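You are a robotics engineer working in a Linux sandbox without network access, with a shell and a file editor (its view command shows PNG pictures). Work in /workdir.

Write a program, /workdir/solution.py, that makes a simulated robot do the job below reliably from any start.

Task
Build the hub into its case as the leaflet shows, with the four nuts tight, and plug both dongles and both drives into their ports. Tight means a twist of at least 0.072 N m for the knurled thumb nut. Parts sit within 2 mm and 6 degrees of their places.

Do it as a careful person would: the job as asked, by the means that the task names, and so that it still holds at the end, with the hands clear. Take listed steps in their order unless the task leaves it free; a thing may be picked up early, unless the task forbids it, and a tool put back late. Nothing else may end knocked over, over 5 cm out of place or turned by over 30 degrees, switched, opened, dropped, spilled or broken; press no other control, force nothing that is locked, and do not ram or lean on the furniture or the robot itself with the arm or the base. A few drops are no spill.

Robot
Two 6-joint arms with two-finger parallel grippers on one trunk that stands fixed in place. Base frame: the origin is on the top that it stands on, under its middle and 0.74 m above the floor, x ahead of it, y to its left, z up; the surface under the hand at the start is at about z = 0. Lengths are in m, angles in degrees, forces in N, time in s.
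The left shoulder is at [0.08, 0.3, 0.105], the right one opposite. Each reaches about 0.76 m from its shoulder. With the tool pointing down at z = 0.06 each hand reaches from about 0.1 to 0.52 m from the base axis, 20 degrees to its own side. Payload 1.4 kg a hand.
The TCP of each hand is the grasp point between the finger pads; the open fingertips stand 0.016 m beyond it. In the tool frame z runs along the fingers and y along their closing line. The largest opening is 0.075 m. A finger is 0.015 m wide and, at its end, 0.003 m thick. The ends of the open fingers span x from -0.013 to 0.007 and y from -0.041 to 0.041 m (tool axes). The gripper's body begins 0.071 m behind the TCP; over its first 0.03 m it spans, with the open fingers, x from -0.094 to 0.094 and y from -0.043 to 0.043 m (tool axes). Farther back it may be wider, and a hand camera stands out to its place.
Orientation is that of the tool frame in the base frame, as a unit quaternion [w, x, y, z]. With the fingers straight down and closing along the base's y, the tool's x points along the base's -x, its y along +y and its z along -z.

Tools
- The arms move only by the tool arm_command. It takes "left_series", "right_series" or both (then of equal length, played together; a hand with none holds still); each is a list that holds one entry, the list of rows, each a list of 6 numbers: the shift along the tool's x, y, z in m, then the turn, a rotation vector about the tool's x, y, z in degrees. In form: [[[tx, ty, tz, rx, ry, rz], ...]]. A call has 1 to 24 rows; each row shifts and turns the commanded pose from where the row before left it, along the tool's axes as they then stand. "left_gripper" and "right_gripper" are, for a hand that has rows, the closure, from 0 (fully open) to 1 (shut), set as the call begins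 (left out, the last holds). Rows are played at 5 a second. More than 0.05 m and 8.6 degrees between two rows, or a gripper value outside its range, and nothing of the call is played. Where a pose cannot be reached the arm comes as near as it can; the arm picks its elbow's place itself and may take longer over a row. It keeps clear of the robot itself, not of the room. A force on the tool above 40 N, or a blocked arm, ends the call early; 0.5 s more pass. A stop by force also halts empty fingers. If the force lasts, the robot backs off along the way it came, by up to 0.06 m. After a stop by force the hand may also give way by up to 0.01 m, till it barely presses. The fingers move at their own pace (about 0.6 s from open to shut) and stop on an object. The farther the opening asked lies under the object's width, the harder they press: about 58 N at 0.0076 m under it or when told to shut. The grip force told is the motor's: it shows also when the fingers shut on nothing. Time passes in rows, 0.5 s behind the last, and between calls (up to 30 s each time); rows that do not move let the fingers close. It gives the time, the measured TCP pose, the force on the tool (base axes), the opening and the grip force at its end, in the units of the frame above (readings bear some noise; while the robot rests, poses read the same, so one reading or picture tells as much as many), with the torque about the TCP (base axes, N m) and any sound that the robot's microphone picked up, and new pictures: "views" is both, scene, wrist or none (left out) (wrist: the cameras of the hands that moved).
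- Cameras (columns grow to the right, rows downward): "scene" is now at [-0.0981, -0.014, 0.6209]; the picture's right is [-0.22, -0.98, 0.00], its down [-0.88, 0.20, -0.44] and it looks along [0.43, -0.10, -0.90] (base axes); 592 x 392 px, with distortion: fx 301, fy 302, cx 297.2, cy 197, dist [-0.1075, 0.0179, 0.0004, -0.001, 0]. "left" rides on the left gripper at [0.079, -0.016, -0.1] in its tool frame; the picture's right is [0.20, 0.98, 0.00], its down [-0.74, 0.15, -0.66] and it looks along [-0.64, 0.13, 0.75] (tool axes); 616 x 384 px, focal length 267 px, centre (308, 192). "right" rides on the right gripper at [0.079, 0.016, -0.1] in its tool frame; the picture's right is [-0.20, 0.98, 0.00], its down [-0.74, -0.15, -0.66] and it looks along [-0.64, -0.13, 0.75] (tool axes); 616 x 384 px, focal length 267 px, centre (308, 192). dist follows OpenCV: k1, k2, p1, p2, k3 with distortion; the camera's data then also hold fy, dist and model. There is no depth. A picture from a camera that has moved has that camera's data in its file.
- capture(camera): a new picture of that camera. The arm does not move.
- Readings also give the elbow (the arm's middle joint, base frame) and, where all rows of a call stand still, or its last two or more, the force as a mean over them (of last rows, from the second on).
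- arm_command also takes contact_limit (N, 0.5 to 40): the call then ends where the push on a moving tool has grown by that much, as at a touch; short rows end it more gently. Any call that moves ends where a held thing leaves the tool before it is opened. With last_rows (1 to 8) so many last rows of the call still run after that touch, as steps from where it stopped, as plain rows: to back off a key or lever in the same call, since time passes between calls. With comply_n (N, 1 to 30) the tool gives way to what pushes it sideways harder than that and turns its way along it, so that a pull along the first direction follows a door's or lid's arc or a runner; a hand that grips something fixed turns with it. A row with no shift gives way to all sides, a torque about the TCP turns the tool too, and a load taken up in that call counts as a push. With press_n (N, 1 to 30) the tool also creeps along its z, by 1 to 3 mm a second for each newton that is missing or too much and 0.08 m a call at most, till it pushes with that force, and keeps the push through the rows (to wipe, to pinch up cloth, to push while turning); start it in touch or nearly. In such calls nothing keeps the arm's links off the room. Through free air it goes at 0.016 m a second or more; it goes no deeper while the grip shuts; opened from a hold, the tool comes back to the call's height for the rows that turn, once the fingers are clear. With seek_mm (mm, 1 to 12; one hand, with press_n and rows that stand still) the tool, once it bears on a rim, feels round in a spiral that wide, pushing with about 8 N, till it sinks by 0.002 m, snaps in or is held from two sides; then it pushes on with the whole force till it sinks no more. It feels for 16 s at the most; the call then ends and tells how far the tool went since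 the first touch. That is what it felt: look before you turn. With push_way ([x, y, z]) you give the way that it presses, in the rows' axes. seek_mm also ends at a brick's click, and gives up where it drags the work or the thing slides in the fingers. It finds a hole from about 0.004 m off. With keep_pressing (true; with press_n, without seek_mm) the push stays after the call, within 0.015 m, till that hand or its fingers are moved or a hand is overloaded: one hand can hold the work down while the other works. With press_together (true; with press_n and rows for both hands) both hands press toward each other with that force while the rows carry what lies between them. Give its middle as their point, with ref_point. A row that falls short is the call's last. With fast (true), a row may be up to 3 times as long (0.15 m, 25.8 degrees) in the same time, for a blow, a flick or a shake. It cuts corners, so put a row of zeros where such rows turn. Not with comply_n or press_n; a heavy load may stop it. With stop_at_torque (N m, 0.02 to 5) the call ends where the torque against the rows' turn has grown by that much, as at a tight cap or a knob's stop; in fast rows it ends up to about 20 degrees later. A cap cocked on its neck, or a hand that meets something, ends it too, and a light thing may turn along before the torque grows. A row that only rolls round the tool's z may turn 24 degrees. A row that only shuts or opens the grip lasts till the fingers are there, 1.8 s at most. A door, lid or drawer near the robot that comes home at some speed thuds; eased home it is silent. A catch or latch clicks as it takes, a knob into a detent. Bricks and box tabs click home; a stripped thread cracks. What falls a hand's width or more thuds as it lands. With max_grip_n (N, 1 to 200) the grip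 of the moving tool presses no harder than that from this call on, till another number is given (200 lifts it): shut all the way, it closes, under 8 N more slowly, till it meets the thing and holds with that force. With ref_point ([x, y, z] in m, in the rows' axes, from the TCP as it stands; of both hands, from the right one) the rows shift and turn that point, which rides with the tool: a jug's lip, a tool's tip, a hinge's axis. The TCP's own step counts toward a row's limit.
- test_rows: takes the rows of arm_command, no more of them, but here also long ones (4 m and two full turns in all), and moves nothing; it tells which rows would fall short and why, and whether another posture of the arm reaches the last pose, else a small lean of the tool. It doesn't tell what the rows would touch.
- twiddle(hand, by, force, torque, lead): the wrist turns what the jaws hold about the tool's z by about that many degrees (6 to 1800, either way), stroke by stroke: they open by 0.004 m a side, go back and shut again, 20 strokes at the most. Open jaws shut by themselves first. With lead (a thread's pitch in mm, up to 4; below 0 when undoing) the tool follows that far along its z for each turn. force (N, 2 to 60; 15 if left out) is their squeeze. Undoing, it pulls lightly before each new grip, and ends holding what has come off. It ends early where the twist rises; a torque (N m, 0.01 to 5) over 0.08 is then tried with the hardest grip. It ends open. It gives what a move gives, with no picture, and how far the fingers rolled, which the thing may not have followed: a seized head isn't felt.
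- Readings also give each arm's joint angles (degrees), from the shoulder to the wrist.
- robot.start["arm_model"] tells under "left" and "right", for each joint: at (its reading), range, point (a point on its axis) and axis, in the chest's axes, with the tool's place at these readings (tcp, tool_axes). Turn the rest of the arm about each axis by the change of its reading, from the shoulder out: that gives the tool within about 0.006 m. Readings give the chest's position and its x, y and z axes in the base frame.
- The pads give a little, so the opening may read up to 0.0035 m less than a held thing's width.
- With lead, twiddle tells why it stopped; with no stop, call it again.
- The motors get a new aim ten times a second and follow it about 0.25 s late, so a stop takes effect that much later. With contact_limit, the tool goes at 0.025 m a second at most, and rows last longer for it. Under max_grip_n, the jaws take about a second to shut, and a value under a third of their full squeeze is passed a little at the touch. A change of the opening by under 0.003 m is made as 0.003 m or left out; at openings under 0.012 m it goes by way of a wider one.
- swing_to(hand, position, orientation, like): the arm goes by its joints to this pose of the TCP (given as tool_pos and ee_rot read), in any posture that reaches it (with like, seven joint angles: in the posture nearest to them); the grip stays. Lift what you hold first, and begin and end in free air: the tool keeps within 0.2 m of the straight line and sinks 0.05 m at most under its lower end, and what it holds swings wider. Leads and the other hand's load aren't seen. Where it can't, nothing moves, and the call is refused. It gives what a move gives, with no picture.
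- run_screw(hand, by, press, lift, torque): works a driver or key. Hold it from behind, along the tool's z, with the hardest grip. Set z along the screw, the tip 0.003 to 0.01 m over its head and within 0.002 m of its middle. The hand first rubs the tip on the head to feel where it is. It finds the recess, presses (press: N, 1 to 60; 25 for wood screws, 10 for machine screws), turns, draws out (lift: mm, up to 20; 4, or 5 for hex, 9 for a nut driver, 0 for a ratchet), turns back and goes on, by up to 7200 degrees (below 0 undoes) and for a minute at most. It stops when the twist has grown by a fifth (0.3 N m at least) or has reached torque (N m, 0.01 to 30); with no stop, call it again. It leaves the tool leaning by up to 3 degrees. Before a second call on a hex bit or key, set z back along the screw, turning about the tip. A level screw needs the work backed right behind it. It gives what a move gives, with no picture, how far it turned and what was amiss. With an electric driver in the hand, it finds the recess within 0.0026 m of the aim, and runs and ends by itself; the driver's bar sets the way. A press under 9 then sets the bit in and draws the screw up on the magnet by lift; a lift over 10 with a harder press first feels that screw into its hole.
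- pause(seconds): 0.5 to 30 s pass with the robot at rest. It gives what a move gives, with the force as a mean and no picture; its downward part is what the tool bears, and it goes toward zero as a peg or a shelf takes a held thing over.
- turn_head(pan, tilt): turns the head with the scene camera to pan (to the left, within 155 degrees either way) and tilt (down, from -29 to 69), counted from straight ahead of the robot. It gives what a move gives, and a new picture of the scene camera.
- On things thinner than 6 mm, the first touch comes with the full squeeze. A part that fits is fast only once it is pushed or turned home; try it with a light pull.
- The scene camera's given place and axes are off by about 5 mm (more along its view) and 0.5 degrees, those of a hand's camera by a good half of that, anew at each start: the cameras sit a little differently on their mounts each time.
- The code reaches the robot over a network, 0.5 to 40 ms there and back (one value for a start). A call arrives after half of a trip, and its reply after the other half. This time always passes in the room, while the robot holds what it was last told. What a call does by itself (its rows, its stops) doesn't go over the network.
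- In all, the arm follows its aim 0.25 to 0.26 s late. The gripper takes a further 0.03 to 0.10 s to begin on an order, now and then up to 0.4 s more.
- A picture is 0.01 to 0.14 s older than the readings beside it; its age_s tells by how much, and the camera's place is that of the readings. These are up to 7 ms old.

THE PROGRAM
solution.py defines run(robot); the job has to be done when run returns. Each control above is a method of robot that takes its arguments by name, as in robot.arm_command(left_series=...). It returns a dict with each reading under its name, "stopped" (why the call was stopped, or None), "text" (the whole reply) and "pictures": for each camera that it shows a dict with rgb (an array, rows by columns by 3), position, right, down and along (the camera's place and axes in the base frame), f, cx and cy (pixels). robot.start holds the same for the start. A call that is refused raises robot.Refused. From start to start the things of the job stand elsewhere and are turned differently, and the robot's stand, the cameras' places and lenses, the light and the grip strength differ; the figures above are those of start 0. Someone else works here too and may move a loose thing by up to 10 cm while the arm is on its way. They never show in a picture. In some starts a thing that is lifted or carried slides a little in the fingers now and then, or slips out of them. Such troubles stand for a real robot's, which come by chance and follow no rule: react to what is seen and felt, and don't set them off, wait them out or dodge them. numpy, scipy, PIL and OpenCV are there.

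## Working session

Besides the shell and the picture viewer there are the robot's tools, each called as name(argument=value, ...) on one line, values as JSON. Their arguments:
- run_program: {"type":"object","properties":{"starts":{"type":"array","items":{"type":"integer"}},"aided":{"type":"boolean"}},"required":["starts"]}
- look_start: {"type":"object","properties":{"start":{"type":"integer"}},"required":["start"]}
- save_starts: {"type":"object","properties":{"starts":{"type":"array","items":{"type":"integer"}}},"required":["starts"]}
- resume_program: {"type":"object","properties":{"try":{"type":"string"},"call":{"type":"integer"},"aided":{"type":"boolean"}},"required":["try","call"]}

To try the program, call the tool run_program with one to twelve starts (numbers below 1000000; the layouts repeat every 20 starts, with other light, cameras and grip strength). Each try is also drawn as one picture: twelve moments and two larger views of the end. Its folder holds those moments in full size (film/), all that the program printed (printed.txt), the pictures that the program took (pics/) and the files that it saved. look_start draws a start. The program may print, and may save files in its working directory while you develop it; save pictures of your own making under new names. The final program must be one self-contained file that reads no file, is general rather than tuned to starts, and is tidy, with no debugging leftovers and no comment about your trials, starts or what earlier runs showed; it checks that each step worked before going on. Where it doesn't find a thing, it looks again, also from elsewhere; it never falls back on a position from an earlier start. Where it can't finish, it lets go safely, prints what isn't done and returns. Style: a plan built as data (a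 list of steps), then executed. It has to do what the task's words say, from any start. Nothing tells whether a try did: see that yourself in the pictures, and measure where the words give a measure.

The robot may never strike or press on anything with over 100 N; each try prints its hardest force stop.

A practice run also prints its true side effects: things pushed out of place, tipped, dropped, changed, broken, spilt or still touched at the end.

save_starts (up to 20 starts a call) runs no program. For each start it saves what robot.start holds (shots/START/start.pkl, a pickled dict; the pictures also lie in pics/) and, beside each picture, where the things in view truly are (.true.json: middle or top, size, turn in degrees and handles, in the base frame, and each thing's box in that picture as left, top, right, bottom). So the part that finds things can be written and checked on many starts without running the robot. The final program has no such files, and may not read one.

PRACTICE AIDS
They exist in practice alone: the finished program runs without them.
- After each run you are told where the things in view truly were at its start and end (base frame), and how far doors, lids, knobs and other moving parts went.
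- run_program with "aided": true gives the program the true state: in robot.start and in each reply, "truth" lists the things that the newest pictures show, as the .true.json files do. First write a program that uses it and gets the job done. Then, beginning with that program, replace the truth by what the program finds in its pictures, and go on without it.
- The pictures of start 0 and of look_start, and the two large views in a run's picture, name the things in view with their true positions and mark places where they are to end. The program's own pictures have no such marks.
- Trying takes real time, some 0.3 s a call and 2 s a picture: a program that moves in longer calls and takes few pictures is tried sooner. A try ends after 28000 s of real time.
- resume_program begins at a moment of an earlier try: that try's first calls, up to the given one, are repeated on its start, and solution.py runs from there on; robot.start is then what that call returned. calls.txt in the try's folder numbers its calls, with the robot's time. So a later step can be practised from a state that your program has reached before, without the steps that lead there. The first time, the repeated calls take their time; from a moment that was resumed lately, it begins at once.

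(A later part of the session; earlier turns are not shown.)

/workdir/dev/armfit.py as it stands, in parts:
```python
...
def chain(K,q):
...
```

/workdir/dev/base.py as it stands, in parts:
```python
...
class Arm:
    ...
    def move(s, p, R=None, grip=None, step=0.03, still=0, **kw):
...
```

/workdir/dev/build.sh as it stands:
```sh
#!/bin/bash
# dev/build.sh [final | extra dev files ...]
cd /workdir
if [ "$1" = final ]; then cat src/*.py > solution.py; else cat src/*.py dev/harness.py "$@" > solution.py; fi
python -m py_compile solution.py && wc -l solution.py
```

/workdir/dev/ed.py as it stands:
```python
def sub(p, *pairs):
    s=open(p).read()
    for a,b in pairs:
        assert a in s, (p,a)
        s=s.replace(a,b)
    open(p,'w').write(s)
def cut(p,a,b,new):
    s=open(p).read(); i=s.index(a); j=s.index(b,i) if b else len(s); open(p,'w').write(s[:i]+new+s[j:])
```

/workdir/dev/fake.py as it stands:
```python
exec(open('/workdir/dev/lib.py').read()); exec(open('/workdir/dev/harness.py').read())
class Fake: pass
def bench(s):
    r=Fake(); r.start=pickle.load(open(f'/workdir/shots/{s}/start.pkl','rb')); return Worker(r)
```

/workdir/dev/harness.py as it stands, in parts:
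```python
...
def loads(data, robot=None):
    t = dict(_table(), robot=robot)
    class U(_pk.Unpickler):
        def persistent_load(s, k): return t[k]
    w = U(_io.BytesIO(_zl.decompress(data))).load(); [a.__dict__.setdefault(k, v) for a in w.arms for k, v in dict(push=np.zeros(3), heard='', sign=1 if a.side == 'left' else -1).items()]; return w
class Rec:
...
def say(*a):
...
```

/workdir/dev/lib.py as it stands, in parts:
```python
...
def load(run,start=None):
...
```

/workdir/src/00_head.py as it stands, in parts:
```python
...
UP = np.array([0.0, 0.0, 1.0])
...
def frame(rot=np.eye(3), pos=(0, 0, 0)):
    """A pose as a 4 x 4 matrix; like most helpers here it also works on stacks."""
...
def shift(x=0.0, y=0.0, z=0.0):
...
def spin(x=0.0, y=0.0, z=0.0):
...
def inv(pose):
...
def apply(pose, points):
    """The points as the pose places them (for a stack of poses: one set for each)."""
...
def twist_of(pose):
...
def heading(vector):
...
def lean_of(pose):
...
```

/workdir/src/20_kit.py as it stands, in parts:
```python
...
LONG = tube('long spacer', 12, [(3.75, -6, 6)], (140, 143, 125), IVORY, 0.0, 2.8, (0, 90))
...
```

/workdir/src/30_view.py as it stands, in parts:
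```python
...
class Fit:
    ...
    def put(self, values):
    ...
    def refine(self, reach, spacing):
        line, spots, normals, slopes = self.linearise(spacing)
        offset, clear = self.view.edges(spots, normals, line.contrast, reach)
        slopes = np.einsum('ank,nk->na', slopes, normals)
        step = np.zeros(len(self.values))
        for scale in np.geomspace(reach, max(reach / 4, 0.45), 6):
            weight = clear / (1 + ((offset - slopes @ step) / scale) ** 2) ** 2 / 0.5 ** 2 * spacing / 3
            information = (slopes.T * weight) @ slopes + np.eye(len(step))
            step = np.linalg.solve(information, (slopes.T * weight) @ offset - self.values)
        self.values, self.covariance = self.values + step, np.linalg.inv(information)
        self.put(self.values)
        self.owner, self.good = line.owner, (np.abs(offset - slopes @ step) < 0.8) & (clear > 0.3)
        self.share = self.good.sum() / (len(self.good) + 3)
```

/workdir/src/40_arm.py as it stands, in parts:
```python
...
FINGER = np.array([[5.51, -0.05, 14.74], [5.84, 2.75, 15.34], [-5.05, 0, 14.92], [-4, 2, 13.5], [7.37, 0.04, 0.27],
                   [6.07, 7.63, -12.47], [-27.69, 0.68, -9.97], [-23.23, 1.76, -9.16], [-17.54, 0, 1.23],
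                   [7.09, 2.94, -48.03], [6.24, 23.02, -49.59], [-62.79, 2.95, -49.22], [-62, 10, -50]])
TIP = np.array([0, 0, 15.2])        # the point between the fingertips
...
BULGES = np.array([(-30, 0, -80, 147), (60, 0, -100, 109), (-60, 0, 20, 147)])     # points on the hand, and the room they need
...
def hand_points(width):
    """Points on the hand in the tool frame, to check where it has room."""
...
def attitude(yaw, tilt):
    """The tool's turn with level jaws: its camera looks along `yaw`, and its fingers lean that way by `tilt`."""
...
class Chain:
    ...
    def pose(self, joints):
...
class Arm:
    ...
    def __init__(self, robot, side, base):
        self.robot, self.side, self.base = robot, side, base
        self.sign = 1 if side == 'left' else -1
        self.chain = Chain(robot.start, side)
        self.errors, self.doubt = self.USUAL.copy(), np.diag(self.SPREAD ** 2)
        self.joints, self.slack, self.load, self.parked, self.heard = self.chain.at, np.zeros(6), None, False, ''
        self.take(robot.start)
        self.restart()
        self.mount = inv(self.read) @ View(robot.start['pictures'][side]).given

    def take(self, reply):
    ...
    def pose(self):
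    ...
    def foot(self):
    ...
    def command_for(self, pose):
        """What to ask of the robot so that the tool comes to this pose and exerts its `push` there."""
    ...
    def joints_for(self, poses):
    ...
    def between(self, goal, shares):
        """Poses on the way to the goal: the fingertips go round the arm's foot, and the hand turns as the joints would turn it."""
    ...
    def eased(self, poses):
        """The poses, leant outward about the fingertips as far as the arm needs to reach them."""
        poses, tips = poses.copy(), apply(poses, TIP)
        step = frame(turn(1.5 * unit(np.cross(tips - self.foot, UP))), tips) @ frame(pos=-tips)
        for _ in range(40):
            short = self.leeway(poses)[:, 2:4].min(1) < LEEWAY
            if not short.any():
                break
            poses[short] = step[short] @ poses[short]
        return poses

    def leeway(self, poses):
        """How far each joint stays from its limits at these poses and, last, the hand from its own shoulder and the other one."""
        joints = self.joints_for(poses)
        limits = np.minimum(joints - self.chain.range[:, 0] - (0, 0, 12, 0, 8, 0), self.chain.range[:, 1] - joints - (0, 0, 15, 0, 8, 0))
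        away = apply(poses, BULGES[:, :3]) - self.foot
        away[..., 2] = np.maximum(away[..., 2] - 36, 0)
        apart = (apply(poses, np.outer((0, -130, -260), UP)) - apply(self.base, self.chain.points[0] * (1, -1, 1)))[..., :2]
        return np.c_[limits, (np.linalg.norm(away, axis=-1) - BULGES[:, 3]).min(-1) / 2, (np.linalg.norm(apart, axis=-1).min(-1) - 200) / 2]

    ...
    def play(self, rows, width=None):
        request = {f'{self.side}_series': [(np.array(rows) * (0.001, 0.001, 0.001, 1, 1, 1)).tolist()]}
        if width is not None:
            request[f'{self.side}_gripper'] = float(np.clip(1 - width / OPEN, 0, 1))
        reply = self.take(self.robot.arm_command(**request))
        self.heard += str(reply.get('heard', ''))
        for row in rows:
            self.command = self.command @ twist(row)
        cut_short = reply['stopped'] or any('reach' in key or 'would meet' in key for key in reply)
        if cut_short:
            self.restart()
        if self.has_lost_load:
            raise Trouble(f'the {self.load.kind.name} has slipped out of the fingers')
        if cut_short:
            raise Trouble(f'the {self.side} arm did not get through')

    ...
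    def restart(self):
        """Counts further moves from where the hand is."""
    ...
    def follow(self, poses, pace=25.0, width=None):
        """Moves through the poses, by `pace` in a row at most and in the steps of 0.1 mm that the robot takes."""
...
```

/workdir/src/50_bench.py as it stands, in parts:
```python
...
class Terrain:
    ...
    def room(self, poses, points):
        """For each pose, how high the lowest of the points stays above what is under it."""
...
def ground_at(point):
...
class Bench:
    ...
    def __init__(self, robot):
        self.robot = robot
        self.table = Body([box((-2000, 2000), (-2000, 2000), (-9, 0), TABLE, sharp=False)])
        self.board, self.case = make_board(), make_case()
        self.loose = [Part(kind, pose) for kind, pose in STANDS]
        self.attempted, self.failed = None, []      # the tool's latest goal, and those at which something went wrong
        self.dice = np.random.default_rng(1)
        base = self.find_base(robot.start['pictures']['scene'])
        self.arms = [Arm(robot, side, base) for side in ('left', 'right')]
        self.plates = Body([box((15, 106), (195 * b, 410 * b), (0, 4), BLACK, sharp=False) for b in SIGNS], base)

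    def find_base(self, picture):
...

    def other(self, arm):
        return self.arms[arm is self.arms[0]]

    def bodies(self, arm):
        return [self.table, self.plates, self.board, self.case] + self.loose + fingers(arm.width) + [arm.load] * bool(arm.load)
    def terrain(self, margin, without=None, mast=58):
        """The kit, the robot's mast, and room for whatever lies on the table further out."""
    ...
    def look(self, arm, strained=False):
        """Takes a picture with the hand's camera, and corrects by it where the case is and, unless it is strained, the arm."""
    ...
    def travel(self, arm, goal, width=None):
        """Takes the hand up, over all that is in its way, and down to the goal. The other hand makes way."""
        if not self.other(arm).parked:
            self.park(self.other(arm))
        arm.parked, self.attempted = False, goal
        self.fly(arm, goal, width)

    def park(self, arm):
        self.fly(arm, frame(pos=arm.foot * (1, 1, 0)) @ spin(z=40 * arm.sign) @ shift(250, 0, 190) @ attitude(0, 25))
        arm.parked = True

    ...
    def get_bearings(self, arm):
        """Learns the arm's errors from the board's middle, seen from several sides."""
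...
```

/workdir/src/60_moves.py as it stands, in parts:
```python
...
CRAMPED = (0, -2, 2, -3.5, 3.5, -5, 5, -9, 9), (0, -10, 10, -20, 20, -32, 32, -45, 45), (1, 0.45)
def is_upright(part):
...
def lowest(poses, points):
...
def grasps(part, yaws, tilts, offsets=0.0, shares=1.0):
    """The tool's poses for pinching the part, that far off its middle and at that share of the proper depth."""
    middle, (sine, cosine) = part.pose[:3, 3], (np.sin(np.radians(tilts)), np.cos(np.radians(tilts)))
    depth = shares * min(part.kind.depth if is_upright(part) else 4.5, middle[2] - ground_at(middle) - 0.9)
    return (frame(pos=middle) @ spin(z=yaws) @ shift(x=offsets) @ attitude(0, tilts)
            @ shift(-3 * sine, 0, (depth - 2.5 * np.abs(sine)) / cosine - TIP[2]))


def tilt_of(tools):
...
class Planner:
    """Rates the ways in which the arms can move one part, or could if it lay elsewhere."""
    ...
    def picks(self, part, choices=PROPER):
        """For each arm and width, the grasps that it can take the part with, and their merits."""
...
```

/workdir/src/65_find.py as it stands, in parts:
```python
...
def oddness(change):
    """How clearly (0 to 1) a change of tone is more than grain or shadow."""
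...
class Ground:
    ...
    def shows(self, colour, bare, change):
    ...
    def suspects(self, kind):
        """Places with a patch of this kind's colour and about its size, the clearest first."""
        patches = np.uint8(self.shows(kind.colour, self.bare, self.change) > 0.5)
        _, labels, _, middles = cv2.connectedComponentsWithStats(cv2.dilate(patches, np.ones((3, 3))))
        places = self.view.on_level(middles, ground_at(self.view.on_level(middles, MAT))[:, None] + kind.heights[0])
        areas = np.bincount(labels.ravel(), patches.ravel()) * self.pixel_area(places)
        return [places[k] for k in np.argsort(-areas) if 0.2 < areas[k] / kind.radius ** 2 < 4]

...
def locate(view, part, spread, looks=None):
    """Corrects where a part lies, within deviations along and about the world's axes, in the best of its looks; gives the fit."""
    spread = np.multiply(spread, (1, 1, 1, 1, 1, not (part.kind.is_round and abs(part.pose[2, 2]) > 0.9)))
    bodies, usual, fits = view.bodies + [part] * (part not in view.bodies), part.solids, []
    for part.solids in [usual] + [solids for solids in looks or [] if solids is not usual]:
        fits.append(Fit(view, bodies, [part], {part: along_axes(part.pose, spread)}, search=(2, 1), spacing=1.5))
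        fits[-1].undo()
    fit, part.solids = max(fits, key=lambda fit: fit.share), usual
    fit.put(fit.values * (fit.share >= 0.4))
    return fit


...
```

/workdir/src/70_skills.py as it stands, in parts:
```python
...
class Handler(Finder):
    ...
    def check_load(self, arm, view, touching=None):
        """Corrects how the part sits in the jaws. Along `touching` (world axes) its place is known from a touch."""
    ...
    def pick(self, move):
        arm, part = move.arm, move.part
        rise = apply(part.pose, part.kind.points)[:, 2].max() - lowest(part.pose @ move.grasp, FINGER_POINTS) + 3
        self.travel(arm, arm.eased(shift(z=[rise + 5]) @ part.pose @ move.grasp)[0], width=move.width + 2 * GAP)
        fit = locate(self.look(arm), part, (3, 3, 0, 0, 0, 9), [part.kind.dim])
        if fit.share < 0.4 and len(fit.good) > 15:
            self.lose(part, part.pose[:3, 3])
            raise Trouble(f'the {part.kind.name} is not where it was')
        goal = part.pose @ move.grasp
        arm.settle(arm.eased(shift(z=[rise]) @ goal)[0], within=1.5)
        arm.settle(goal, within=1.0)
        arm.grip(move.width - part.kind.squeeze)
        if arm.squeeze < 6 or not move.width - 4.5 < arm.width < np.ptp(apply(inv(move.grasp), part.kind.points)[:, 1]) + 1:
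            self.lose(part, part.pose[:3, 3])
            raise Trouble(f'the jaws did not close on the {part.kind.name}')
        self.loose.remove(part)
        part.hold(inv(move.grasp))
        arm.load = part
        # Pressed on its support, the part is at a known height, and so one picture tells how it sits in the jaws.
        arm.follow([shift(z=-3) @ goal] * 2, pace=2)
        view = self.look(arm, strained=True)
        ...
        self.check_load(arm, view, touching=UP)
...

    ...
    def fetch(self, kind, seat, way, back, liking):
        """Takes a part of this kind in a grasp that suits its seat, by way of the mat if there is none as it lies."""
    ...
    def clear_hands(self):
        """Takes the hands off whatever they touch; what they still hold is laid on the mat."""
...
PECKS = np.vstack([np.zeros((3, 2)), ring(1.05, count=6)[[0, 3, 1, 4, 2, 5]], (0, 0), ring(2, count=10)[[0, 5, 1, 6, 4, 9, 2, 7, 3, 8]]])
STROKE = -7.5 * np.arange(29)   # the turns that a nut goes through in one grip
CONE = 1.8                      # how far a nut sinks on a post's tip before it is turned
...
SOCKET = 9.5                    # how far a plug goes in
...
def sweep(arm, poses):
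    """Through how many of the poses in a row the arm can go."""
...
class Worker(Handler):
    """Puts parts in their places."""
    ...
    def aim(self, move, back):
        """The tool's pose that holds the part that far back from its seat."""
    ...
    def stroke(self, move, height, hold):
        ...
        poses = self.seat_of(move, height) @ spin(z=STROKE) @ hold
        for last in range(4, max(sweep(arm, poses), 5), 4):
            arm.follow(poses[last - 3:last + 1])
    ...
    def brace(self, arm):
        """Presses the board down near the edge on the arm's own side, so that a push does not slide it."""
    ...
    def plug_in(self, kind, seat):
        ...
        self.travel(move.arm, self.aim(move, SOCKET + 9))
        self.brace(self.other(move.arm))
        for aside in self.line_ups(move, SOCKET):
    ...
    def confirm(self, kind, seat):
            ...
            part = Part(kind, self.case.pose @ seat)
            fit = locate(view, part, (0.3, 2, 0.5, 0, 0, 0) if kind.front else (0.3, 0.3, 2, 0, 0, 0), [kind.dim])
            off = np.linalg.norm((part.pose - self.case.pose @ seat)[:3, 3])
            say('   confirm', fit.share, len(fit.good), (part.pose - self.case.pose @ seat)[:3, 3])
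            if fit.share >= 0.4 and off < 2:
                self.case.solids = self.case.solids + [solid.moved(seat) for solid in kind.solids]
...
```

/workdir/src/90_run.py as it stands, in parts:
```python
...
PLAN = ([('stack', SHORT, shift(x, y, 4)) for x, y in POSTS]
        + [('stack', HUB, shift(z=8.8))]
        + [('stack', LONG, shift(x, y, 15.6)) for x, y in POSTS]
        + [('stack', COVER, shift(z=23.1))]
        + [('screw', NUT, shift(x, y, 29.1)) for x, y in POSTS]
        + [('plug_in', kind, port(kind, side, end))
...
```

```bash
cd /workdir && cat > /tmp/e3.py <<'EOF'
exec(open('/workdir/dev/ed.py').read())
p='/workdir/src/60_moves.py'
sub(p,('''    middle, (sine, cosine) = part.pose[:3, 3], (np.sin(np.radians(tilts)), np.cos(np.radians(tilts)))
    depth = shares * min(part.kind.depth if is_upright(part) else 4.5, middle[2] - ground_at(middle) - 0.9)
    return (frame(pos=middle) @ spin(z=yaws) @ shift(x=offsets) @ attitude(0, tilts)
            @ shift(-3 * sine, 0, (depth - 2.5 * np.abs(sine)) / cosine - TIP[2]))
''','''    middle, (sine, cosine) = part.pose[:3, 3], (np.sin(np.radians(tilts)), np.cos(np.radians(tilts)))
    depth = shares * min(part.kind.depth if is_upright(part) else 4.5, middle[2] - ground_at(middle) - 0.9)
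    tools = (frame(pos=middle) @ spin(z=yaws) @ shift(x=offsets) @ attitude(0, tilts)
             @ shift(-3 * sine, 0, (depth - 2.5 * np.abs(sine)) / cosine - TIP[2]))
    return shift(z=np.maximum(0, ground_at(middle) + 0.6 - lowest(tools, FINGER))) @ tools
'''))
p='/workdir/src/40_arm.py'
sub(p,("(0, 0, 12, 0, 8, 0), self.chain.range[:, 1] - joints - (0, 0, 15, 0, 8, 0))","(0, 0, 12, 0, 8, 2), self.chain.range[:, 1] - joints - (0, 0, 15, 0, 8, 2))"),
('''        """The poses, leant outward about the fingertips as far as the arm needs to reach them."""
        poses, tips = poses.copy(), apply(poses, TIP)
''','''        """The poses, rolled back and leant outward about the fingertips as far as the arm needs to reach them."""
        rolls, tips = self.joints_for(poses)[:, 5], apply(poses, TIP)
        excess = rolls - np.clip(rolls, *(self.chain.range[5] + (3, -3)))
        poses = poses @ spin(z=-excess * (self.chain.axes[5] @ self.chain.tool[:3, 2]))
'''),
("""        self.joints, self.slack, self.load, self.parked, self.heard = self.chain.at, np.zeros(6), None, False, ''
""","""        self.joints, self.slack, self.load, self.parked, self.heard = self.chain.at, np.zeros(6), None, False, ''
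        self.mate = None
"""),
("""        if cut_short:
            self.restart()
        if self.has_lost_load:""","""        if cut_short:
            self.restart()
            self.mate.take(reply)
            if np.linalg.norm(self.mate.force) < 6:
                self.mate.restart()
        if self.has_lost_load:"""))
p='/workdir/src/50_bench.py'
sub(p,("""    def other(self, arm):
        return self.arms[arm is self.arms[0]]

""",""),("""        if not self.other(arm).parked:
            self.park(self.other(arm))""","""        if not arm.mate.parked:
            self.park(arm.mate)"""),
("""for side in ('left', 'right')]
""","""for side in ('left', 'right')]
        self.arms[1].mate, self.arms[0].mate = self.arms
"""))
p='/workdir/src/65_find.py'
sub(p,('''        """Places with a patch of this kind's colour and about its size, the clearest first."""
        patches = np.uint8(self.shows(kind.colour, self.bare, self.change) > 0.5)''',
'''        """Places with a patch of about this kind's size and, for the small round ones, its colour; the largest first."""
        patches = np.uint8((self.shows(kind.colour, self.bare, self.change) if kind.is_round else oddness(self.change)) > 0.5)'''),
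("fit.put(fit.values * (fit.share >= 0.4))","fit.put(fit.values * fit.holds)"))
sub('/workdir/src/30_view.py',("        self.share = self.good.sum() / (len(self.good) + 3)\n","        self.share = self.good.sum() / (len(self.good) + 3)\n        self.holds = self.share >= min(0.4, 0.2 + 20 / (len(self.good) + 3))\n"))
p='/workdir/src/70_skills.py'
sub(p,("self.brace(self.other(move.arm))","self.brace(move.arm.mate)"),
("if fit.share < 0.4 and len(fit.good) > 15:","if not fit.holds and len(fit.good) > 15:"),
("else (0.3, 0.3, 2, 0, 0, 0), [kind.dim])","else (0.4, 0.4, 2, 0, 0, 1), [kind.dim])"),
("if fit.share >= 0.4 and off < 2:","if fit.holds and off < 2:"),
("np.arange(29) ","np.arange(30) "),("max(sweep(arm, poses), 5)","max(sweep(arm, poses) - 1, 5)"))
sub('/workdir/dev/harness.py',("for k, v in dict(push=","for k, v in dict(mate=w.arms[a is w.arms[0]], push="))
EOF
python /tmp/e3.py; cat > /tmp/t.py <<'EOF'
exec(open('/workdir/dev/fake.py').read())
for s,step in ((22,8),(31,7)):
    w=loads(open(glob.glob(f'/workdir/runs/030_start{s}/state_{step}_*')[0],'rb').read())
    for p in w.loose:
        if p.kind is LONG:
            pl=Planner(w,p); print(s,p.pose[:3,3],lean_of(p.pose),heading(p.pose[:3,2]),w.arms[0].foot,w.arms[1].foot,[(a.side,wd,len(h)) for a,wd,h,m in pl.picks(p)],[(a.side,wd,len(h)) for a,wd,h,m in pl.picks(p,CRAMPED)])
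a=w.arms[1]; P=a.pose[None]@spin(z=[0,100,130,-130]); print(a.joints_for(P)[:,5],a.joints_for(a.eased(P))[:,5]); a=w.arms[0]; P=a.pose[None]@spin(z=[0,100,130,-130]); print(a.joints_for(P)[:,5],a.joints_for(a.eased(P))[:,5])
EOF
python /tmp/t.py
```

```text
22 [-154.56 -162.89    6.05] 0.0 0.0 [-260.99  348.17   64.1 ] [-259.42 -251.83   64.1 ] [] []
31 [-156.99  148.21    3.75] 89.99999999999999 1.02982273272777 [-216.92  356.08   64.2 ] [-209.06 -243.87   64.2 ] [('left', 7.5, 3), ('right', 7.5, 3)] [('left', 7.5, 163), ('left', 12, 7), ('right', 7.5, 98)]
31 [-154.2  -123.82    6.05] 0.0 0.0 [-216.92  356.08   64.2 ] [-209.06 -243.87   64.2 ] [] []
[ -30.79   57.4    86.03 -162.68] [ -30.79   57.4    86.03 -109.35]
[  -5.77  -92.63 -124.38  112.19] [  -5.77  -92.63 -113.99  112.19]
```

```bash
cd /workdir && grep -h "would meet" runs/029*/log.txt | cut -c1-260 | awk 'NR<=3'; cat > /tmp/t.py <<'EOF'
import pickle,numpy as np,glob
from scipy.spatial.transform import Rotation as R
np.set_printoptions(precision=0,suppress=True,linewidth=200)
rows=[]
for d in sorted(glob.glob('/workdir/runs/02[3-9]_start*')):
    try: log,_=pickle.load(open(d+'/rec.pkl','rb'))
    except Exception: continue
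    for i,(n,k,r) in enumerate(log):
        for side,sg in (('left',1),('right',-1)):
            if side+'_series' in k:
                p=1000*np.array(r[side+'_tool_pos']); w,x,y,z=r[side+'_ee_rot']; M=R.from_quat([x,y,z,w]).as_matrix(); foot=np.array([60,-300*sg])
                met=any('would meet' in key for key in r); o='right' if sg>0 else 'left'
                ds=[np.linalg.norm((p-t*M[:,2])[:2]-foot) for t in (0,130,260)]
                if met or min(ds)<150: rows.append((d[-11:],i,side[0],'MET' if met else 'ok',np.array(ds),p,np.degrees(np.arctan2(-M[1,0],-M[0,0])).round(),np.array(r[o+'_joint angles'])[:2]))
last=None
for r in rows:
    key=(r[0],r[3],tuple((r[4]//25)))
    if key!=last: print(*r)
    last=key
EOF
python /tmp/t.py | head -40
```

```text
[1104]    ! arm_command None ['left hand out of reach, approached as far as the arm can: row 10 (row 10: the arm would meet the other arm; short by 0.002 m and 3.0 degrees)']
[1221]    ! arm_command None ['left hand out of reach, approached as far as the arm can: row 11 (row 11: the arm would meet the other arm; short by 0.006 m and 1.0 degrees)']
[262]    ! arm_command None ['left hand out of reach, approached as far as the arm can: row 19 (row 19: the arm would meet the other arm; short by 0.008 m and 0.0 degrees)']
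/028_start0 55 r ok [147. 164. 190.] [170. 203.  64.] 30.0 [-19. -18.]
/028_start0 57 r ok [125. 183. 245.] [135. 200.  64.] 54.0 [-19. -18.]
/028_start1 74 r ok [135. 205. 276.] [133. 187.  66.] 155.0 [-20. -14.]
/028_start5 86 r ok [180. 154. 149.] [223. 223.  75.] 23.0 [-19. -12.]
/028_start5 88 r ok [128. 162. 196.] [159. 219.  73.] 164.0 [-19. -12.]
/028_start5 89 r ok [119. 159. 199.] [145. 217.  69.] -170.0 [-19. -12.]
/028_start5 91 r ok [120. 161. 203.] [147. 218.  73.] -170.0 [-19. -12.]
029_start22 296 l ok [138. 116. 133.] [ 165. -211.   49.] -17.0 [-21. -16.]
029_start29 1104 l ok [204. 158. 133.] [ 217. -170.  125.] -171.0 [-20. -15.]
029_start29 1221 l ok [193. 149. 126.] [ 222. -195.  119.] -178.0 [-20. -15.]
029_start31 262 l ok [153. 133. 148.] [ 140. -169.   65.] -4.0 [-21. -18.]
029_start31 267 l ok [152. 134. 151.] [ 139. -170.  100.] -3.0 [-21. -18.]
029_start31 271 l ok [150. 138. 163.] [ 137. -172.  118.] -12.0 [-21. -18.]
029_start31 273 l ok [151. 143. 171.] [ 137. -170.  134.] -11.0 [-21. -18.]
029_start31 274 l ok [150. 146. 176.] [ 136. -171.  134.] -22.0 [-21. -18.]
029_start31 275 l ok [150. 146. 175.] [ 136. -171.  132.] -22.0 [-21. -18.]
029_start33 78 l ok [142. 137. 160.] [ 198. -270.   88.] -7.0 [-20. -15.]
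029_start33 80 l ok [129. 145. 180.] [ 172. -237.   67.] -98.0 [-20. -15.]
```

```bash
cd /workdir && python - <<'EOF'
exec(open('/workdir/dev/ed.py').read())
sub('/workdir/src/50_bench.py',("spin(z=40 * arm.sign) @ shift(250, 0, 190) @ attitude(0, 25)","spin(z=70 * arm.sign) @ shift(330, 0, 190) @ attitude(0, 20)"))
EOF
cat > dev/x_app.py <<'EOF'
def dev_run(robot):
    w = Worker(robot)
    for arm in w.arms: w.get_bearings(arm)
    out = {'map': [], 'app': []}
    rng = np.random.default_rng(int(abs(w.arms[0].foot[0] * 1000)) % 9999)
    for arm in w.arms:
        B = arm.mate.foot * (1, 1, 0)
        w.travel(arm, shift(-60, -40 * arm.sign, 120) @ attitude(-45 * arm.sign, 10), width=15)
        say('PARKED', arm.mate.joints)
        n = 0
        while n < 60:
            r, a, z, yaw, tilt = rng.uniform((90, 10, 0, -180, -30), (190, 80, 90, 180, 38))
            tip = B + (r * np.cos(np.radians(a)), arm.sign * r * np.sin(np.radians(a)), z)
            P = frame(pos=tip) @ attitude(yaw, tilt) @ frame(pos=-TIP)
            if arm.leeway(P[None])[0, :7].min() < 2 or w.terrain(2, mast=46).room(P[None], hand_points(15))[0] < -10: continue
            n += 1
            poses = arm.between(P, np.linspace(0, 1, 4))[1:]
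            rows, c = [], arm.command
            for p in poses:
                q = arm.command_for(p); rows.append(twist_of(inv(c) @ q)); c = q
            rep = robot._r.test_rows(**{arm.side + '_series': [(np.array(rows) * (.001, .001, .001, 1, 1, 1)).tolist()]})
            out['map'].append((arm.side, P, B, rep['text'][-400:], arm.joints_for(P)))
    for kind, seat in (PLAN[14][1:], PLAN[15][1:]):
        liking = lambda arm, tools: -0.03 * np.abs(tilt_of(tools) - 25) - (0 if arm.sign * seat[1, 3] > 0 else np.inf)
        move = w.fetch(kind, seat, -seat[:3, 0], SOCKET + 9, liking); arm = move.arm
        w.travel(arm, w.aim(move, SOCKET + 9)); w.check_load(arm, w.look(arm)); way = move.way
        for rep in range(2):
            for name, path in dict(A=[5 * way] * 2, B=[7 * way + 4 * UP] * 2 + [4 * way], C=[7 * way + 4 * UP] * 2, D=[7 * way - 3 * UP] * 2 + [4 * way],
                                   E=[6 * way + z * UP for z in (0, 2.6, -2.2, 1.8, -1.4, 1, -0.6, 0.3, 0)], F=[12 * way] * 2).items():
                arm.trim = rng.normal(size=3) * 0.7; seq = []
                goal = w.aim(move, SOCKET + 1)
                for gain in (0.9, 0.8, 0.7, 0.7, 0.7):
                    arm.follow([frame(pos=p) @ goal for p in path] + [goal] * 2, pace=2.5)
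                    miss = arm.miss(goal); seq.append(miss); along = miss @ way
                    last = gain * (miss - np.clip(along, -0.8, 0.8) * way)
                    if len(seq) < 5: arm.trim = arm.trim + last
                arm.follow([w.aim(move, SOCKET - 1.5)] * 2, pace=1.5); seq.append(arm.miss(w.aim(move, SOCKET - 1.5)))
                out['app'].append((arm.side, name, np.array(seq)))
        w.clear_hands()
    _pk.dump(out, open('out.pkl', 'wb'))
EOF
dev/build.sh dev/x_app.py
```

```text
1819 solution.py
```

run_program(starts=[2,11,13,19])

```text
start 2: the program ran to its end; ended at 602 s after 359 calls; force stops 0; side effects: none; picture: runs/031_start2/film.png
truly, at the start (base frame, m): soldered hub middle [0.321, 0.08, 0.028], turned -90.0 degrees; case cover middle [0.321, -0.19, 0.026], turned -90.0 degrees; knurled thumb nut middle [0.463, -0.164, 0.015], turned -32.0 degrees; knurled thumb nut middle [0.439, 0.161, 0.015], turned 110.0 degrees; short dongle middle [0.399, 0.055, 0.023], turned -90.0 degrees; long drive middle [0.387, -0.21, 0.023], turned -90.0 degrees; short dongle middle [0.399, -0.165, 0.023], turned -90.0 degrees; long drive middle [0.387, 0.1, 0.023], turned -90.0 degrees; yellow towel middle [0.311, 0.331, 0.022], its own corners [[0.363, 0.442, 0.007], [0.267, 0.43, 0.001], [0.25, 0.373, 0.009], [0.389, 0.239, 0.001]], 20% lying open; case bottom middle [0.311, -0.055, 0.043], turned -90.0 degrees; case kit board middle [0.321, -0.055, 0.015], turned -90.0 degrees; hub case leaflet middle [0.597, -0.032, 0.133], turned -90.0 degrees; teal t-shirt middle [0.268, -0.629, 0.046], its own corners (two of the hem, then the upper outer ends) [[0.169, -0.586, 0.002], [0.201, -0.605, 0.001], [0.171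, -0.669, 0.03], [0.171, -0.654, 0.004]], the middle of its top edge [0.326, -0.65, 0.078], 12% lying open
truly, at the end (base frame, m): soldered hub middle [0.321, 0.08, 0.028], turned -90.0 degrees; case cover middle [0.321, -0.19, 0.026], turned -90.0 degrees; short spacer middle [0.206, 0.05, 0.019], turned -90.0 degrees; long spacer middle [0.18, -0.148, 0.016], turned 56.0 degrees; short spacer middle [0.206, 0.086, 0.019], turned -90.0 degrees; short spacer middle [0.206, -0.16, 0.019], turned -90.0 degrees; long spacer middle [0.251, -0.04, 0.016], turned -44.0 degrees; short spacer middle [0.206, -0.196, 0.019], turned -90.0 degrees; long spacer middle [0.166, -0.218, 0.006], turned -33.0 degrees; knurled thumb nut middle [0.463, -0.164, 0.015], turned -32.0 degrees; knurled thumb nut middle [0.438, 0.032, 0.015], turned -108.0 degrees; short dongle middle [0.225, -0.012, 0.014], turned -151.0 degrees; long drive middle [0.387, -0.21, 0.023], turned -90.0 degrees; short dongle middle [0.252, 0.024, 0.014], turned -60.0 degrees; long drive middle [0.387, 0.1, 0.023], turned -90.0 degrees; case bottom middle [0.311, -0.055, 0.043], turned -90.0 degrees

start 11: the program ran to its end; ended at 629 s after 361 calls; force stops 0; side effects: none; picture: runs/031_start11/film.png
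truly, at the start (base frame, m): soldered hub middle [0.271, 0.08, 0.028], turned -90.0 degrees; case cover middle [0.271, -0.19, 0.026], turned -90.0 degrees; long spacer middle [0.114, 0.093, 0.003], turned 92.0 degrees; knurled thumb nut middle [0.233, -0.186, 0.015], turned -10.0 degrees; knurled thumb nut middle [0.243, -0.232, 0.015], turned 67.0 degrees; knurled thumb nut middle [0.406, -0.247, 0.015], turned -22.0 degrees; short dongle middle [0.349, 0.055, 0.023], turned -90.0 degrees; long drive middle [0.337, -0.21, 0.023], turned -90.0 degrees; short dongle middle [0.349, -0.165, 0.023], turned -90.0 degrees; long drive middle [0.337, 0.1, 0.023], turned -90.0 degrees; yellow towel middle [0.261, 0.331, 0.022], its own corners [[0.313, 0.442, 0.007], [0.217, 0.43, 0.001], [0.2, 0.373, 0.009], [0.339, 0.239, 0.001]], 20% lying open; hub case leaflet middle [0.536, -0.061, 0.133], turned -91.0 degrees; case bottom middle [0.261, -0.055, 0.043], turned -90.0 degrees; case kit board middle [0.271, -0.055, 0.015], turned -90.0 degrees; teal t-shirt middle [0.218, -0.629, 0.046], its own corners (two of the hem, then the upper outer ends) [[0.119, -0.586, 0.002], [0.151, -0.605, 0.001], [0.121, -0.669, 0.03], [0.121, -0.654, 0.004]], the middle of its top edge [0.276, -0.65, 0.078], 12% lying open
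truly, at the end (base frame, m): soldered hub middle [0.271, 0.08, 0.028], turned -90.0 degrees; case cover middle [0.271, -0.19, 0.026], turned -90.0 degrees; short spacer middle [0.156, 0.05, 0.019], turned -90.0 degrees; long spacer middle [0.125, -0.076, 0.016], turned -46.0 degrees; short spacer middle [0.156, 0.086, 0.019], turned -90.0 degrees; long spacer middle [0.114, 0.093, 0.003], turned 92.0 degrees; short spacer middle [0.156, -0.16, 0.019], turned -90.0 degrees; long spacer middle [0.126, 0.054, 0.016], turned -123.0 degrees; short spacer middle [0.156, -0.196, 0.019], turned -90.0 degrees; long spacer middle [0.117, -0.179, 0.006], turned 157.0 degrees; knurled thumb nut middle [0.233, -0.186, 0.015], turned -10.0 degrees; knurled thumb nut middle [0.262, -0.134, 0.015], turned -104.0 degrees; knurled thumb nut middle [0.243, -0.232, 0.015], turned 67.0 degrees; short dongle middle [0.175, -0.013, 0.014], turned -150.0 degrees; long drive middle [0.337, -0.21, 0.023], turned -90.0 degrees; short dongle middle [0.2, 0.027, 0.014], turned -30.0 degrees

start 13: the program ran to its end; ended at 611 s after 360 calls; force stops 0; side effects: none; picture: runs/031_start13/film.png
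truly, at the start (base frame, m): soldered hub middle [0.371, 0.03, 0.028], turned -90.0 degrees; case cover middle [0.371, -0.24, 0.026], turned -90.0 degrees; knurled thumb nut middle [0.439, -0.163, 0.015], turned 142.0 degrees; knurled thumb nut middle [0.421, -0.038, 0.015], turned -92.0 degrees; knurled thumb nut middle [0.463, 0.15, 0.006], turned 149.0 degrees; knurled thumb nut middle [0.33, -0.268, 0.015], turned 166.0 degrees; short dongle middle [0.449, 0.005, 0.023], turned -90.0 degrees; long drive middle [0.437, -0.26, 0.023], turned -90.0 degrees; short dongle middle [0.449, -0.215, 0.023], turned -90.0 degrees; long drive middle [0.437, 0.05, 0.023], turned -90.0 degrees; yellow towel middle [0.361, 0.281, 0.022], its own corners [[0.413, 0.392, 0.007], [0.317, 0.38, 0.001], [0.3, 0.323, 0.009], [0.439, 0.189, 0.001]], 20% lying open; case bottom middle [0.361, -0.105, 0.043], turned -90.0 degrees; case kit board middle [0.371, -0.105, 0.015], turned -90.0 degrees; hub case leaflet middle [0.638, -0.082, 0.133], turned -90.0 degrees; teal t-shirt middle [0.318, -0.679, 0.046], its own corners (two of the hem, then the upper outer ends) [[0.219, -0.636, 0.002], [0.251, -0.655, 0.001], [0.221, -0.719, 0.03], [0.221, -0.704, 0.004]], the middle of its top edge [0.376, -0.7, 0.078], 12% lying open
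truly, at the end (base frame, m): soldered hub middle [0.371, 0.03, 0.028], turned -90.0 degrees; short spacer middle [0.256, 0.0, 0.019], turned -90.0 degrees; long spacer middle [0.267, -0.103, 0.016], turned 150.0 degrees; short spacer middle [0.256, 0.036, 0.019], turned -90.0 degrees; long spacer middle [0.211, -0.014, 0.006], turned -45.0 degrees; short spacer middle [0.256, -0.21, 0.019], turned -90.0 degrees; long spacer middle [0.212, -0.131, 0.003], turned -158.0 degrees; short spacer middle [0.256, -0.246, 0.019], turned -90.0 degrees; long spacer middle [0.164, -0.258, 0.006], turned -30.0 degrees; knurled thumb nut middle [0.439, -0.163, 0.015], turned 142.0 degrees; knurled thumb nut middle [0.421, -0.038, 0.015], turned -92.0 degrees; knurled thumb nut middle [0.463, 0.15, 0.006], turned 149.0 degrees; knurled thumb nut middle [0.33, -0.268, 0.015], turned 166.0 degrees; short dongle middle [0.267, -0.036, 0.014], turned 150.0 degrees; long drive middle [0.437, -0.26, 0.023], turned -90.0 degrees; long drive middle [0.437, 0.05, 0.023], turned -90.0 degrees

start 19: the program ran to its end; ended at 9 s after 8 calls; force stops 0; side effects: none; picture: runs/031_start19/film.png
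truly, at the start (base frame, m): soldered hub middle [0.371, 0.23, 0.028], turned -90.0 degrees; case cover middle [0.371, -0.04, 0.026], turned -90.0 degrees; knurled thumb nut middle [0.411, 0.322, 0.006], turned 0.0 degrees; knurled thumb nut middle [0.418, 0.032, 0.015], turned 175.0 degrees; knurled thumb nut middle [0.425, 0.15, 0.015], turned -168.0 degrees; knurled thumb nut middle [0.336, 0.175, 0.015], turned 89.0 degrees; short dongle middle [0.449, 0.205, 0.023], turned -90.0 degrees; long drive middle [0.437, -0.06, 0.023], turned -90.0 degrees; short dongle middle [0.449, -0.015, 0.023], turned -90.0 degrees; long drive middle [0.437, 0.25, 0.023], turned -90.0 degrees; teal t-shirt middle [0.318, -0.479, 0.046], its own corners (two of the hem, then the upper outer ends) [[0.219, -0.436, 0.002], [0.251, -0.455, 0.001], [0.221, -0.519, 0.03], [0.221, -0.504, 0.004]], the middle of its top edge [0.376, -0.5, 0.078], 12% lying open; yellow towel middle [0.361, 0.481, 0.022], its own corners [[0.413, 0.592, 0.007], [0.317, 0.58, 0.001], [0.3, 0.523, 0.009], [0.439, 0.389, 0.001]], 20% lying open; case bottom middle [0.361, 0.095, 0.043], turned -90.0 degrees; case kit board middle [0.371, 0.095, 0.015], turned -90.0 degrees; hub case leaflet middle [0.636, 0.095, 0.133], turned -90.0 degrees
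truly, at the end (base frame, m): soldered hub middle [0.371, 0.23, 0.028], turned -90.0 degrees; case cover middle [0.371, -0.04, 0.026], turned -90.0 degrees; knurled thumb nut middle [0.411, 0.322, 0.006], turned 0.0 degrees; knurled thumb nut middle [0.418, 0.032, 0.015], turned 175.0 degrees; knurled thumb nut middle [0.425, 0.15, 0.015], turned -168.0 degrees; knurled thumb nut middle [0.336, 0.175, 0.015], turned 89.0 degrees; short dongle middle [0.449, 0.205, 0.023], turned -90.0 degrees; long drive middle [0.437, -0.06, 0.023], turned -90.0 degrees; short dongle middle [0.449, -0.015, 0.023], turned -90.0 degrees; long drive middle [0.437, 0.25, 0.023], turned -90.0 degrees; teal t-shirt middle [0.318, -0.479, 0.046], its own corners (two of the hem, then the upper outer ends) [[0.219, -0.436, 0.002], [0.251, -0.455, 0.001], [0.221, -0.519, 0.03], [0.221, -0.504, 0.004]], the middle of its top edge [0.376, -0.5, 0.078], 12% lying open; yellow towel middle [0.361, 0.481, 0.022], its own corners [[0.413, 0.592, 0.007], [0.317, 0.58, 0.001], [0.3, 0.523, 0.009], [0.439, 0.389, 0.001]], 20% lying open; case bottom middle [0.361, 0.095, 0.043], turned -90.0 degrees; case kit board middle [0.371, 0.095, 0.015], turned -90.0 degrees; hub case leaflet middle [0.636, 0.095, 0.133], turned -90.0 degrees
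[8] ENDED the right arm did not get through
```

```bash
cd /workdir && cut -c1-250 runs/031_start19/log.txt | tail -6; grep -h PARKED runs/031*/log.txt | head -2; cat > /tmp/t.py <<'EOF'
exec(open('/workdir/dev/fake.py').read())
log,_=pickle.load(open('/workdir/runs/031_start19/rec.pkl','rb'))
for i in (0,7,8): print(log[i][2]['right_joint angles'],log[i][2]['right_tool_pos'])
O=[pickle.load(open(f,'rb')) for f in sorted(glob.glob('/workdir/runs/031_*/out.pkl'))]
A=[a for o in O for a in o['app']]
for name in 'ABCDEF':
    S=np.array([s for _,n,s in A if n==name]); lat=np.linalg.norm(S[...,[0,2]],axis=-1)
    print(name,len(S),'rms lateral by try',np.sqrt((lat**2).mean(0)),'x',S[:,2:5,0].std().round(2),'z',S[:,2:5,2].std().round(2),'drift',np.sqrt(((S[:,5]-S[:,4])**2).mean(0)),'P<.45',(lat[:,1:5]<0.45).mean().round(2))
import re,collections
M=[m for o in O for m in o['map']]
print(collections.Counter(re.sub(r'[-\d.]+','#',m[3])[-230:] for m in M).most_common(8))
EOF
python /tmp/t.py
```

```text
[6]   mount left [  80.02  -16.67 -105.75] 0.93
[7]    ! arm_command stopped in row 21 (right hand): the arm was blocked (forearm on something outside); the commanded pose is now the measured one ['the right forearm leant on something, up to 14 N: ', 'stops so far: 1', 'stopped in row 21 (right ha
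[8]    ! arm_command None ['stops so far: 1']
[8]   TROUBLE in fly : the right arm did not get through
[8] ENDED the right arm did not get through
[8] cpu 0.35
[45] PARKED [-71.36   4.65  83.49  68.08  87.8   -1.38]
[51] PARKED [-67.71   5.2   83.65  69.95  93.75  -3.27]
[0.4, 26.6, 0.0, 73.6, 81.8, 89.7, 0.5] [0.3972, -0.2962, 0.1183]
[-49.7, 10.7, 0.0, 79.4, 78.0, 85.6, -0.3] [0.2768, -0.5363, 0.1798]
[-35.5, 16.4, 0.0, 75.3, 78.6, 91.3, 0.3] [0.3334, -0.4993, 0.1665]
A 12 rms lateral by try [1.6  0.9  1.21 1.06 0.77 1.09] x 0.86 z 0.56 drift [0.72 0.82 0.62] P<.45 0.29
B 12 rms lateral by try [1.8  1.12 1.   0.81 0.85 1.25] x 0.63 z 0.59 drift [0.72 0.84 0.48] P<.45 0.25
C 12 rms lateral by try [1.9  1.23 0.89 0.88 0.83 1.12] x 0.67 z 0.48 drift [1.11 0.51 0.89] P<.45 0.35
D 12 rms lateral by try [2.08 1.55 1.   1.01 0.88 1.06] x 0.72 z 0.64 drift [0.73 0.57 0.62] P<.45 0.17
E 12 rms lateral by try [2.11 1.46 1.06 0.89 0.84 0.81] x 0.75 z 0.55 drift [0.73 0.79 0.37] P<.45 0.21
F 12 rms lateral by try [2.41 1.09 0.94 0.83 0.75 0.89] x 0.68 z 0.49 drift [0.88 0.39 0.57] P<.45 0.19
[('every row is in reach', 325), ("right hand would fall short: row # (row #: the arm would meet the robot's body; short by # m and # degrees; no clear posture reaches the last pose from here)", 10), ("left hand would fall short: row # (row #: the arm would meet the robot's body; short by # m and # degrees; no clear posture reaches the last pose from here)", 9), ("left hand would fall short: row # (row #: the arm would meet the robot's body; short by # m and # degrees; no clear posture reaches the last pose from here; it does with the tool turned by [#, #, #] degrees about the base axes)", 4), ("right hand would fall short: row # (row #: the arm would meet the robot's body; short by # m and #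 degrees; no clear posture reaches the last pose from here; it does with the tool turned by [#, #, #] degrees about the base axes)", 3), ('left hand would fall short: row #, # (row #: joint # at its end (# is at the shoulder); short by # m and # degrees; another posture of the arm reaches the last pose)', 3), ('left hand would fall short: row # (row #: the arm would meet the other arm; short by # m and # degrees; no clear posture reaches the last pose from here; it does with the tool turned by [#, #, #] degrees about the base axes)', 2), ("right hand would fall short: row # (row #: the arm would meet the robot's body; short by # m and # degrees; another posture of the arm reaches the last pose)", 1)]
```

View /workdir/runs/031_start19/film.png

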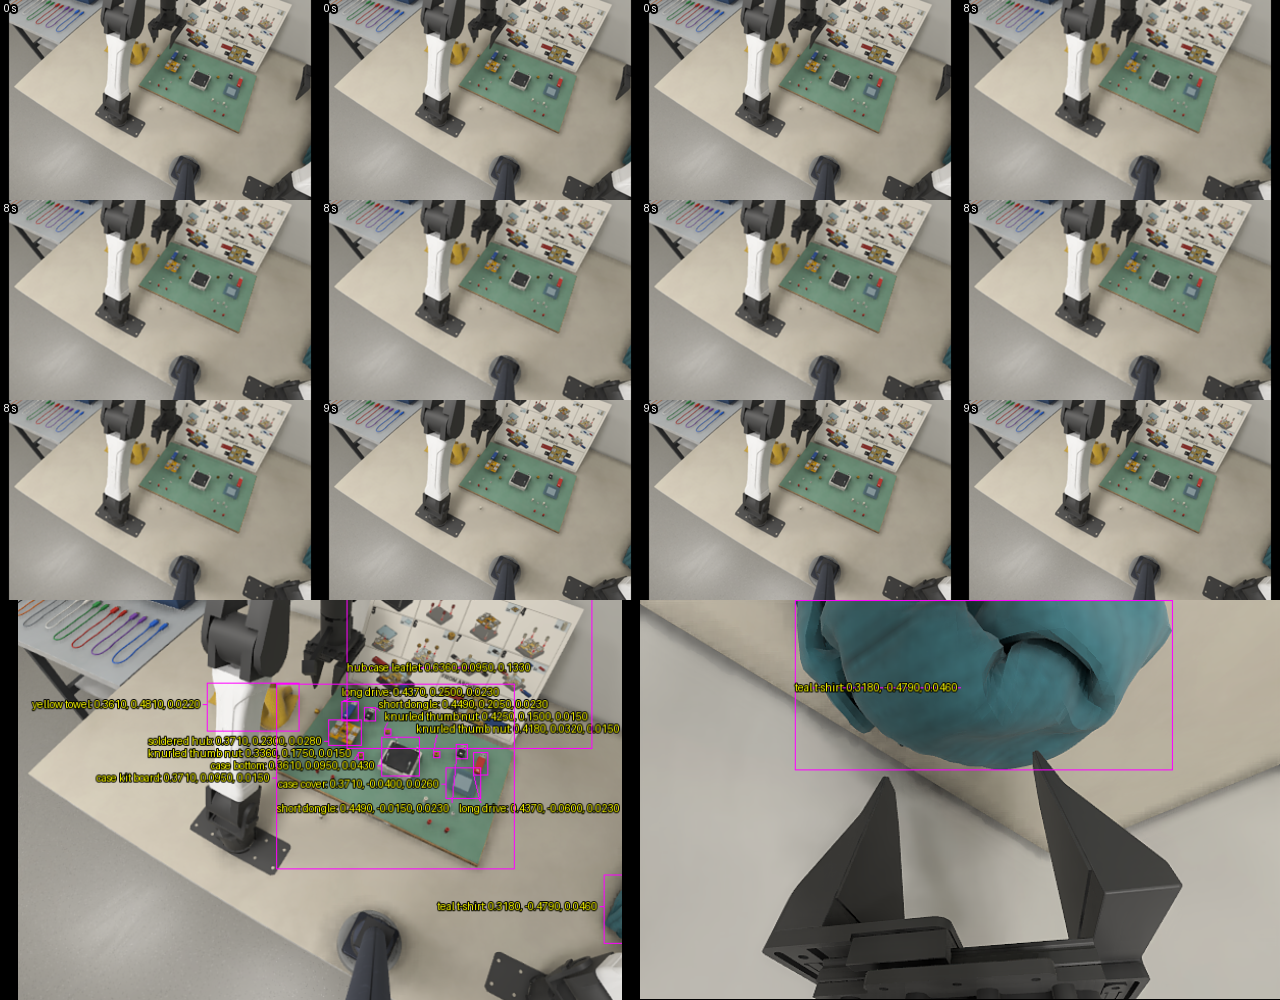

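```bash
cd /workdir && cat > /tmp/t.py <<'EOF'
exec(open('/workdir/dev/fake.py').read())
np.set_printoptions(precision=0)
rows=[]
for s in (2,11,13):
    o=pickle.load(open(f'/workdir/runs/031_start{s}/out.pkl','rb')); w=bench(s); base=w.arms[0].base; T=w.terrain(0.5); T2=w.terrain(2,mast=46)
    for side,P,B,text,J in o['map']:
        pts=apply(P,np.outer((0,-130,-260),UP)); cam=apply(P,(79,0,-100)); allp=np.vstack([pts,cam])
        df=np.linalg.norm((allp-B)[:,:2],axis=1); dm=np.linalg.norm((allp-base[:3,3])[:,:2],axis=1)
        k='ok' if 'every' in text else 'body' if 'body' in text else 'arm' if 'other arm' in text else 'joint'
        rows.append((k,df,dm,T.room(P[None],hand_points(15))[0]>0,P[2,3]))
for k,df,dm,free,z in rows:
    if k in('body','arm') and free: print(k,'foot',df,'mast',dm,'z %.0f'%z)
ok=[r for r in rows if r[0]=='ok' and r[3]]
print(len(ok),'ok: lowest mast dist',np.sort([r[2] for r in ok],axis=0)[:4],'foot',np.sort([r[1] for r in ok],axis=0)[[0,3,10]])
EOF
python /tmp/t.py
```

```text
body foot [146. 135. 129. 180.] mast [208. 195. 184. 244.] z 16
arm foot [ 96.  90. 135. 115.] mast [258. 216. 195. 200.] z 17
body foot [103. 137. 173. 201.] mast [218. 206. 200. 199.] z 41
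body foot [175. 152. 153. 187.] mast [224. 182. 153. 241.] z 28
arm foot [116. 106.  99. 157.] mast [260. 244. 230. 306.] z 36
body foot [108. 135. 170.  97.] mast [214. 228. 250. 209.] z 22
body foot [102. 134. 169. 193.] mast [219. 217. 222. 229.] z 53
body foot [110. 131. 177. 165.] mast [204. 181. 180. 178.] z 29
arm foot [140. 147. 155. 220.] mast [209. 208. 208. 215.] z 28
body foot [113. 145. 199. 182.] mast [215. 161. 124. 132.] z 25
body foot [133. 152. 170. 223.] mast [208. 193. 178. 142.] z 21
body foot [121. 135. 166. 170.] mast [207. 172. 148. 146.] z 69
body foot [102. 153. 203. 213.] mast [215. 167. 123. 115.] z 31
body foot [113. 150. 187. 216.] mast [225. 213. 207. 207.] z 27
body foot [118. 120. 142. 128.] mast [226. 192. 166. 251.] z 22
body foot [131. 150. 190. 131.] mast [190. 156. 144. 204.] z 36
body foot [121. 146. 191. 119.] mast [209. 160. 126. 225.] z 58
body foot [ 99. 112. 147. 104.] mast [244. 199. 162. 267.] z 52
body foot [147. 136. 139. 167.] mast [214. 187. 168. 242.] z 37
body foot [169. 151. 154. 184.] mast [265. 215. 168. 290.] z 37
arm foot [ 92. 109. 158. 143.] mast [250. 197. 158. 166.] z 31
body foot [105. 150. 196. 213.] mast [242. 235. 236. 239.] z 24
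body foot [109. 128. 181. 157.] mast [223. 178. 160. 163.] z 47
body foot [ 99.  90. 104. 120.] mast [256. 226. 202. 284.] z 35
body foot [123. 128. 133. 182.] mast [208. 211. 214. 247.] z 29
288 ok: lowest mast dist [[148. 124.  78.  93.]
 [153. 130.  83. 101.]
 [154. 132.  85. 102.]
 [155. 133.  95. 106.]] foot [[ 95.  92. 103.  68.]
 [100. 115. 115.  82.]
 [107. 126. 130. 102.]]
```

```bash
cd /workdir && cat > /tmp/t.py <<'EOF'
exec(open('/workdir/dev/fake.py').read())
np.set_printoptions(precision=0)
R=[];D=[]
for s in (2,11,13):
    o=pickle.load(open(f'/workdir/runs/031_start{s}/out.pkl','rb')); w=bench(s); T=w.terrain(0.5)
    for side,P,B,text,J in o['map']:
        k='ok' if 'every' in text else 'body' if 'body' in text else 'arm' if 'other arm' in text else 'joint'
        if k=='joint' or T.room(P[None],hand_points(15))[0]<0: continue
        away=apply(P,BULGES[:,:3])-B-(0,0,64); away[:,2]=np.maximum(away[:,2]-36,0)
        R.append((k=='ok',*(np.linalg.norm(away,axis=1)-BULGES[:,3]))); D.append((k=='ok',P,B,side))
R=np.array(R); m=R[:,1:].min(1)
for lo,hi in ((-80,-30),(-30,-20),(-20,-10),(-10,0),(0,10),(10,20),(20,200)):
    k=(m>=lo)&(m<hi); print(lo,hi,k.sum(),'bad',(k&(R[:,0]==0)).sum())
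for (ok,P,B,side),mm in zip(D,m):
    if not ok and mm>-10: print(side,round(mm),apply(P,TIP)-B,'yaw %.0f tilt %.0f'%(heading(-P[:3,0]),tilt_of(P)))
EOF
python /tmp/t.py
```

```text
-80 -30 74 bad 12
-30 -20 28 bad 1
-20 -10 30 bad 5
-10 0 32 bad 1
0 10 29 bad 2
10 20 29 bad 0
20 200 78 bad 0
right 5 [ 107. -143.   15.] yaw -176 tilt -28
right -6 [  31. -127.   23.] yaw -165 tilt -29
left 4 [133. 110.  23.] yaw 159 tilt -26
```

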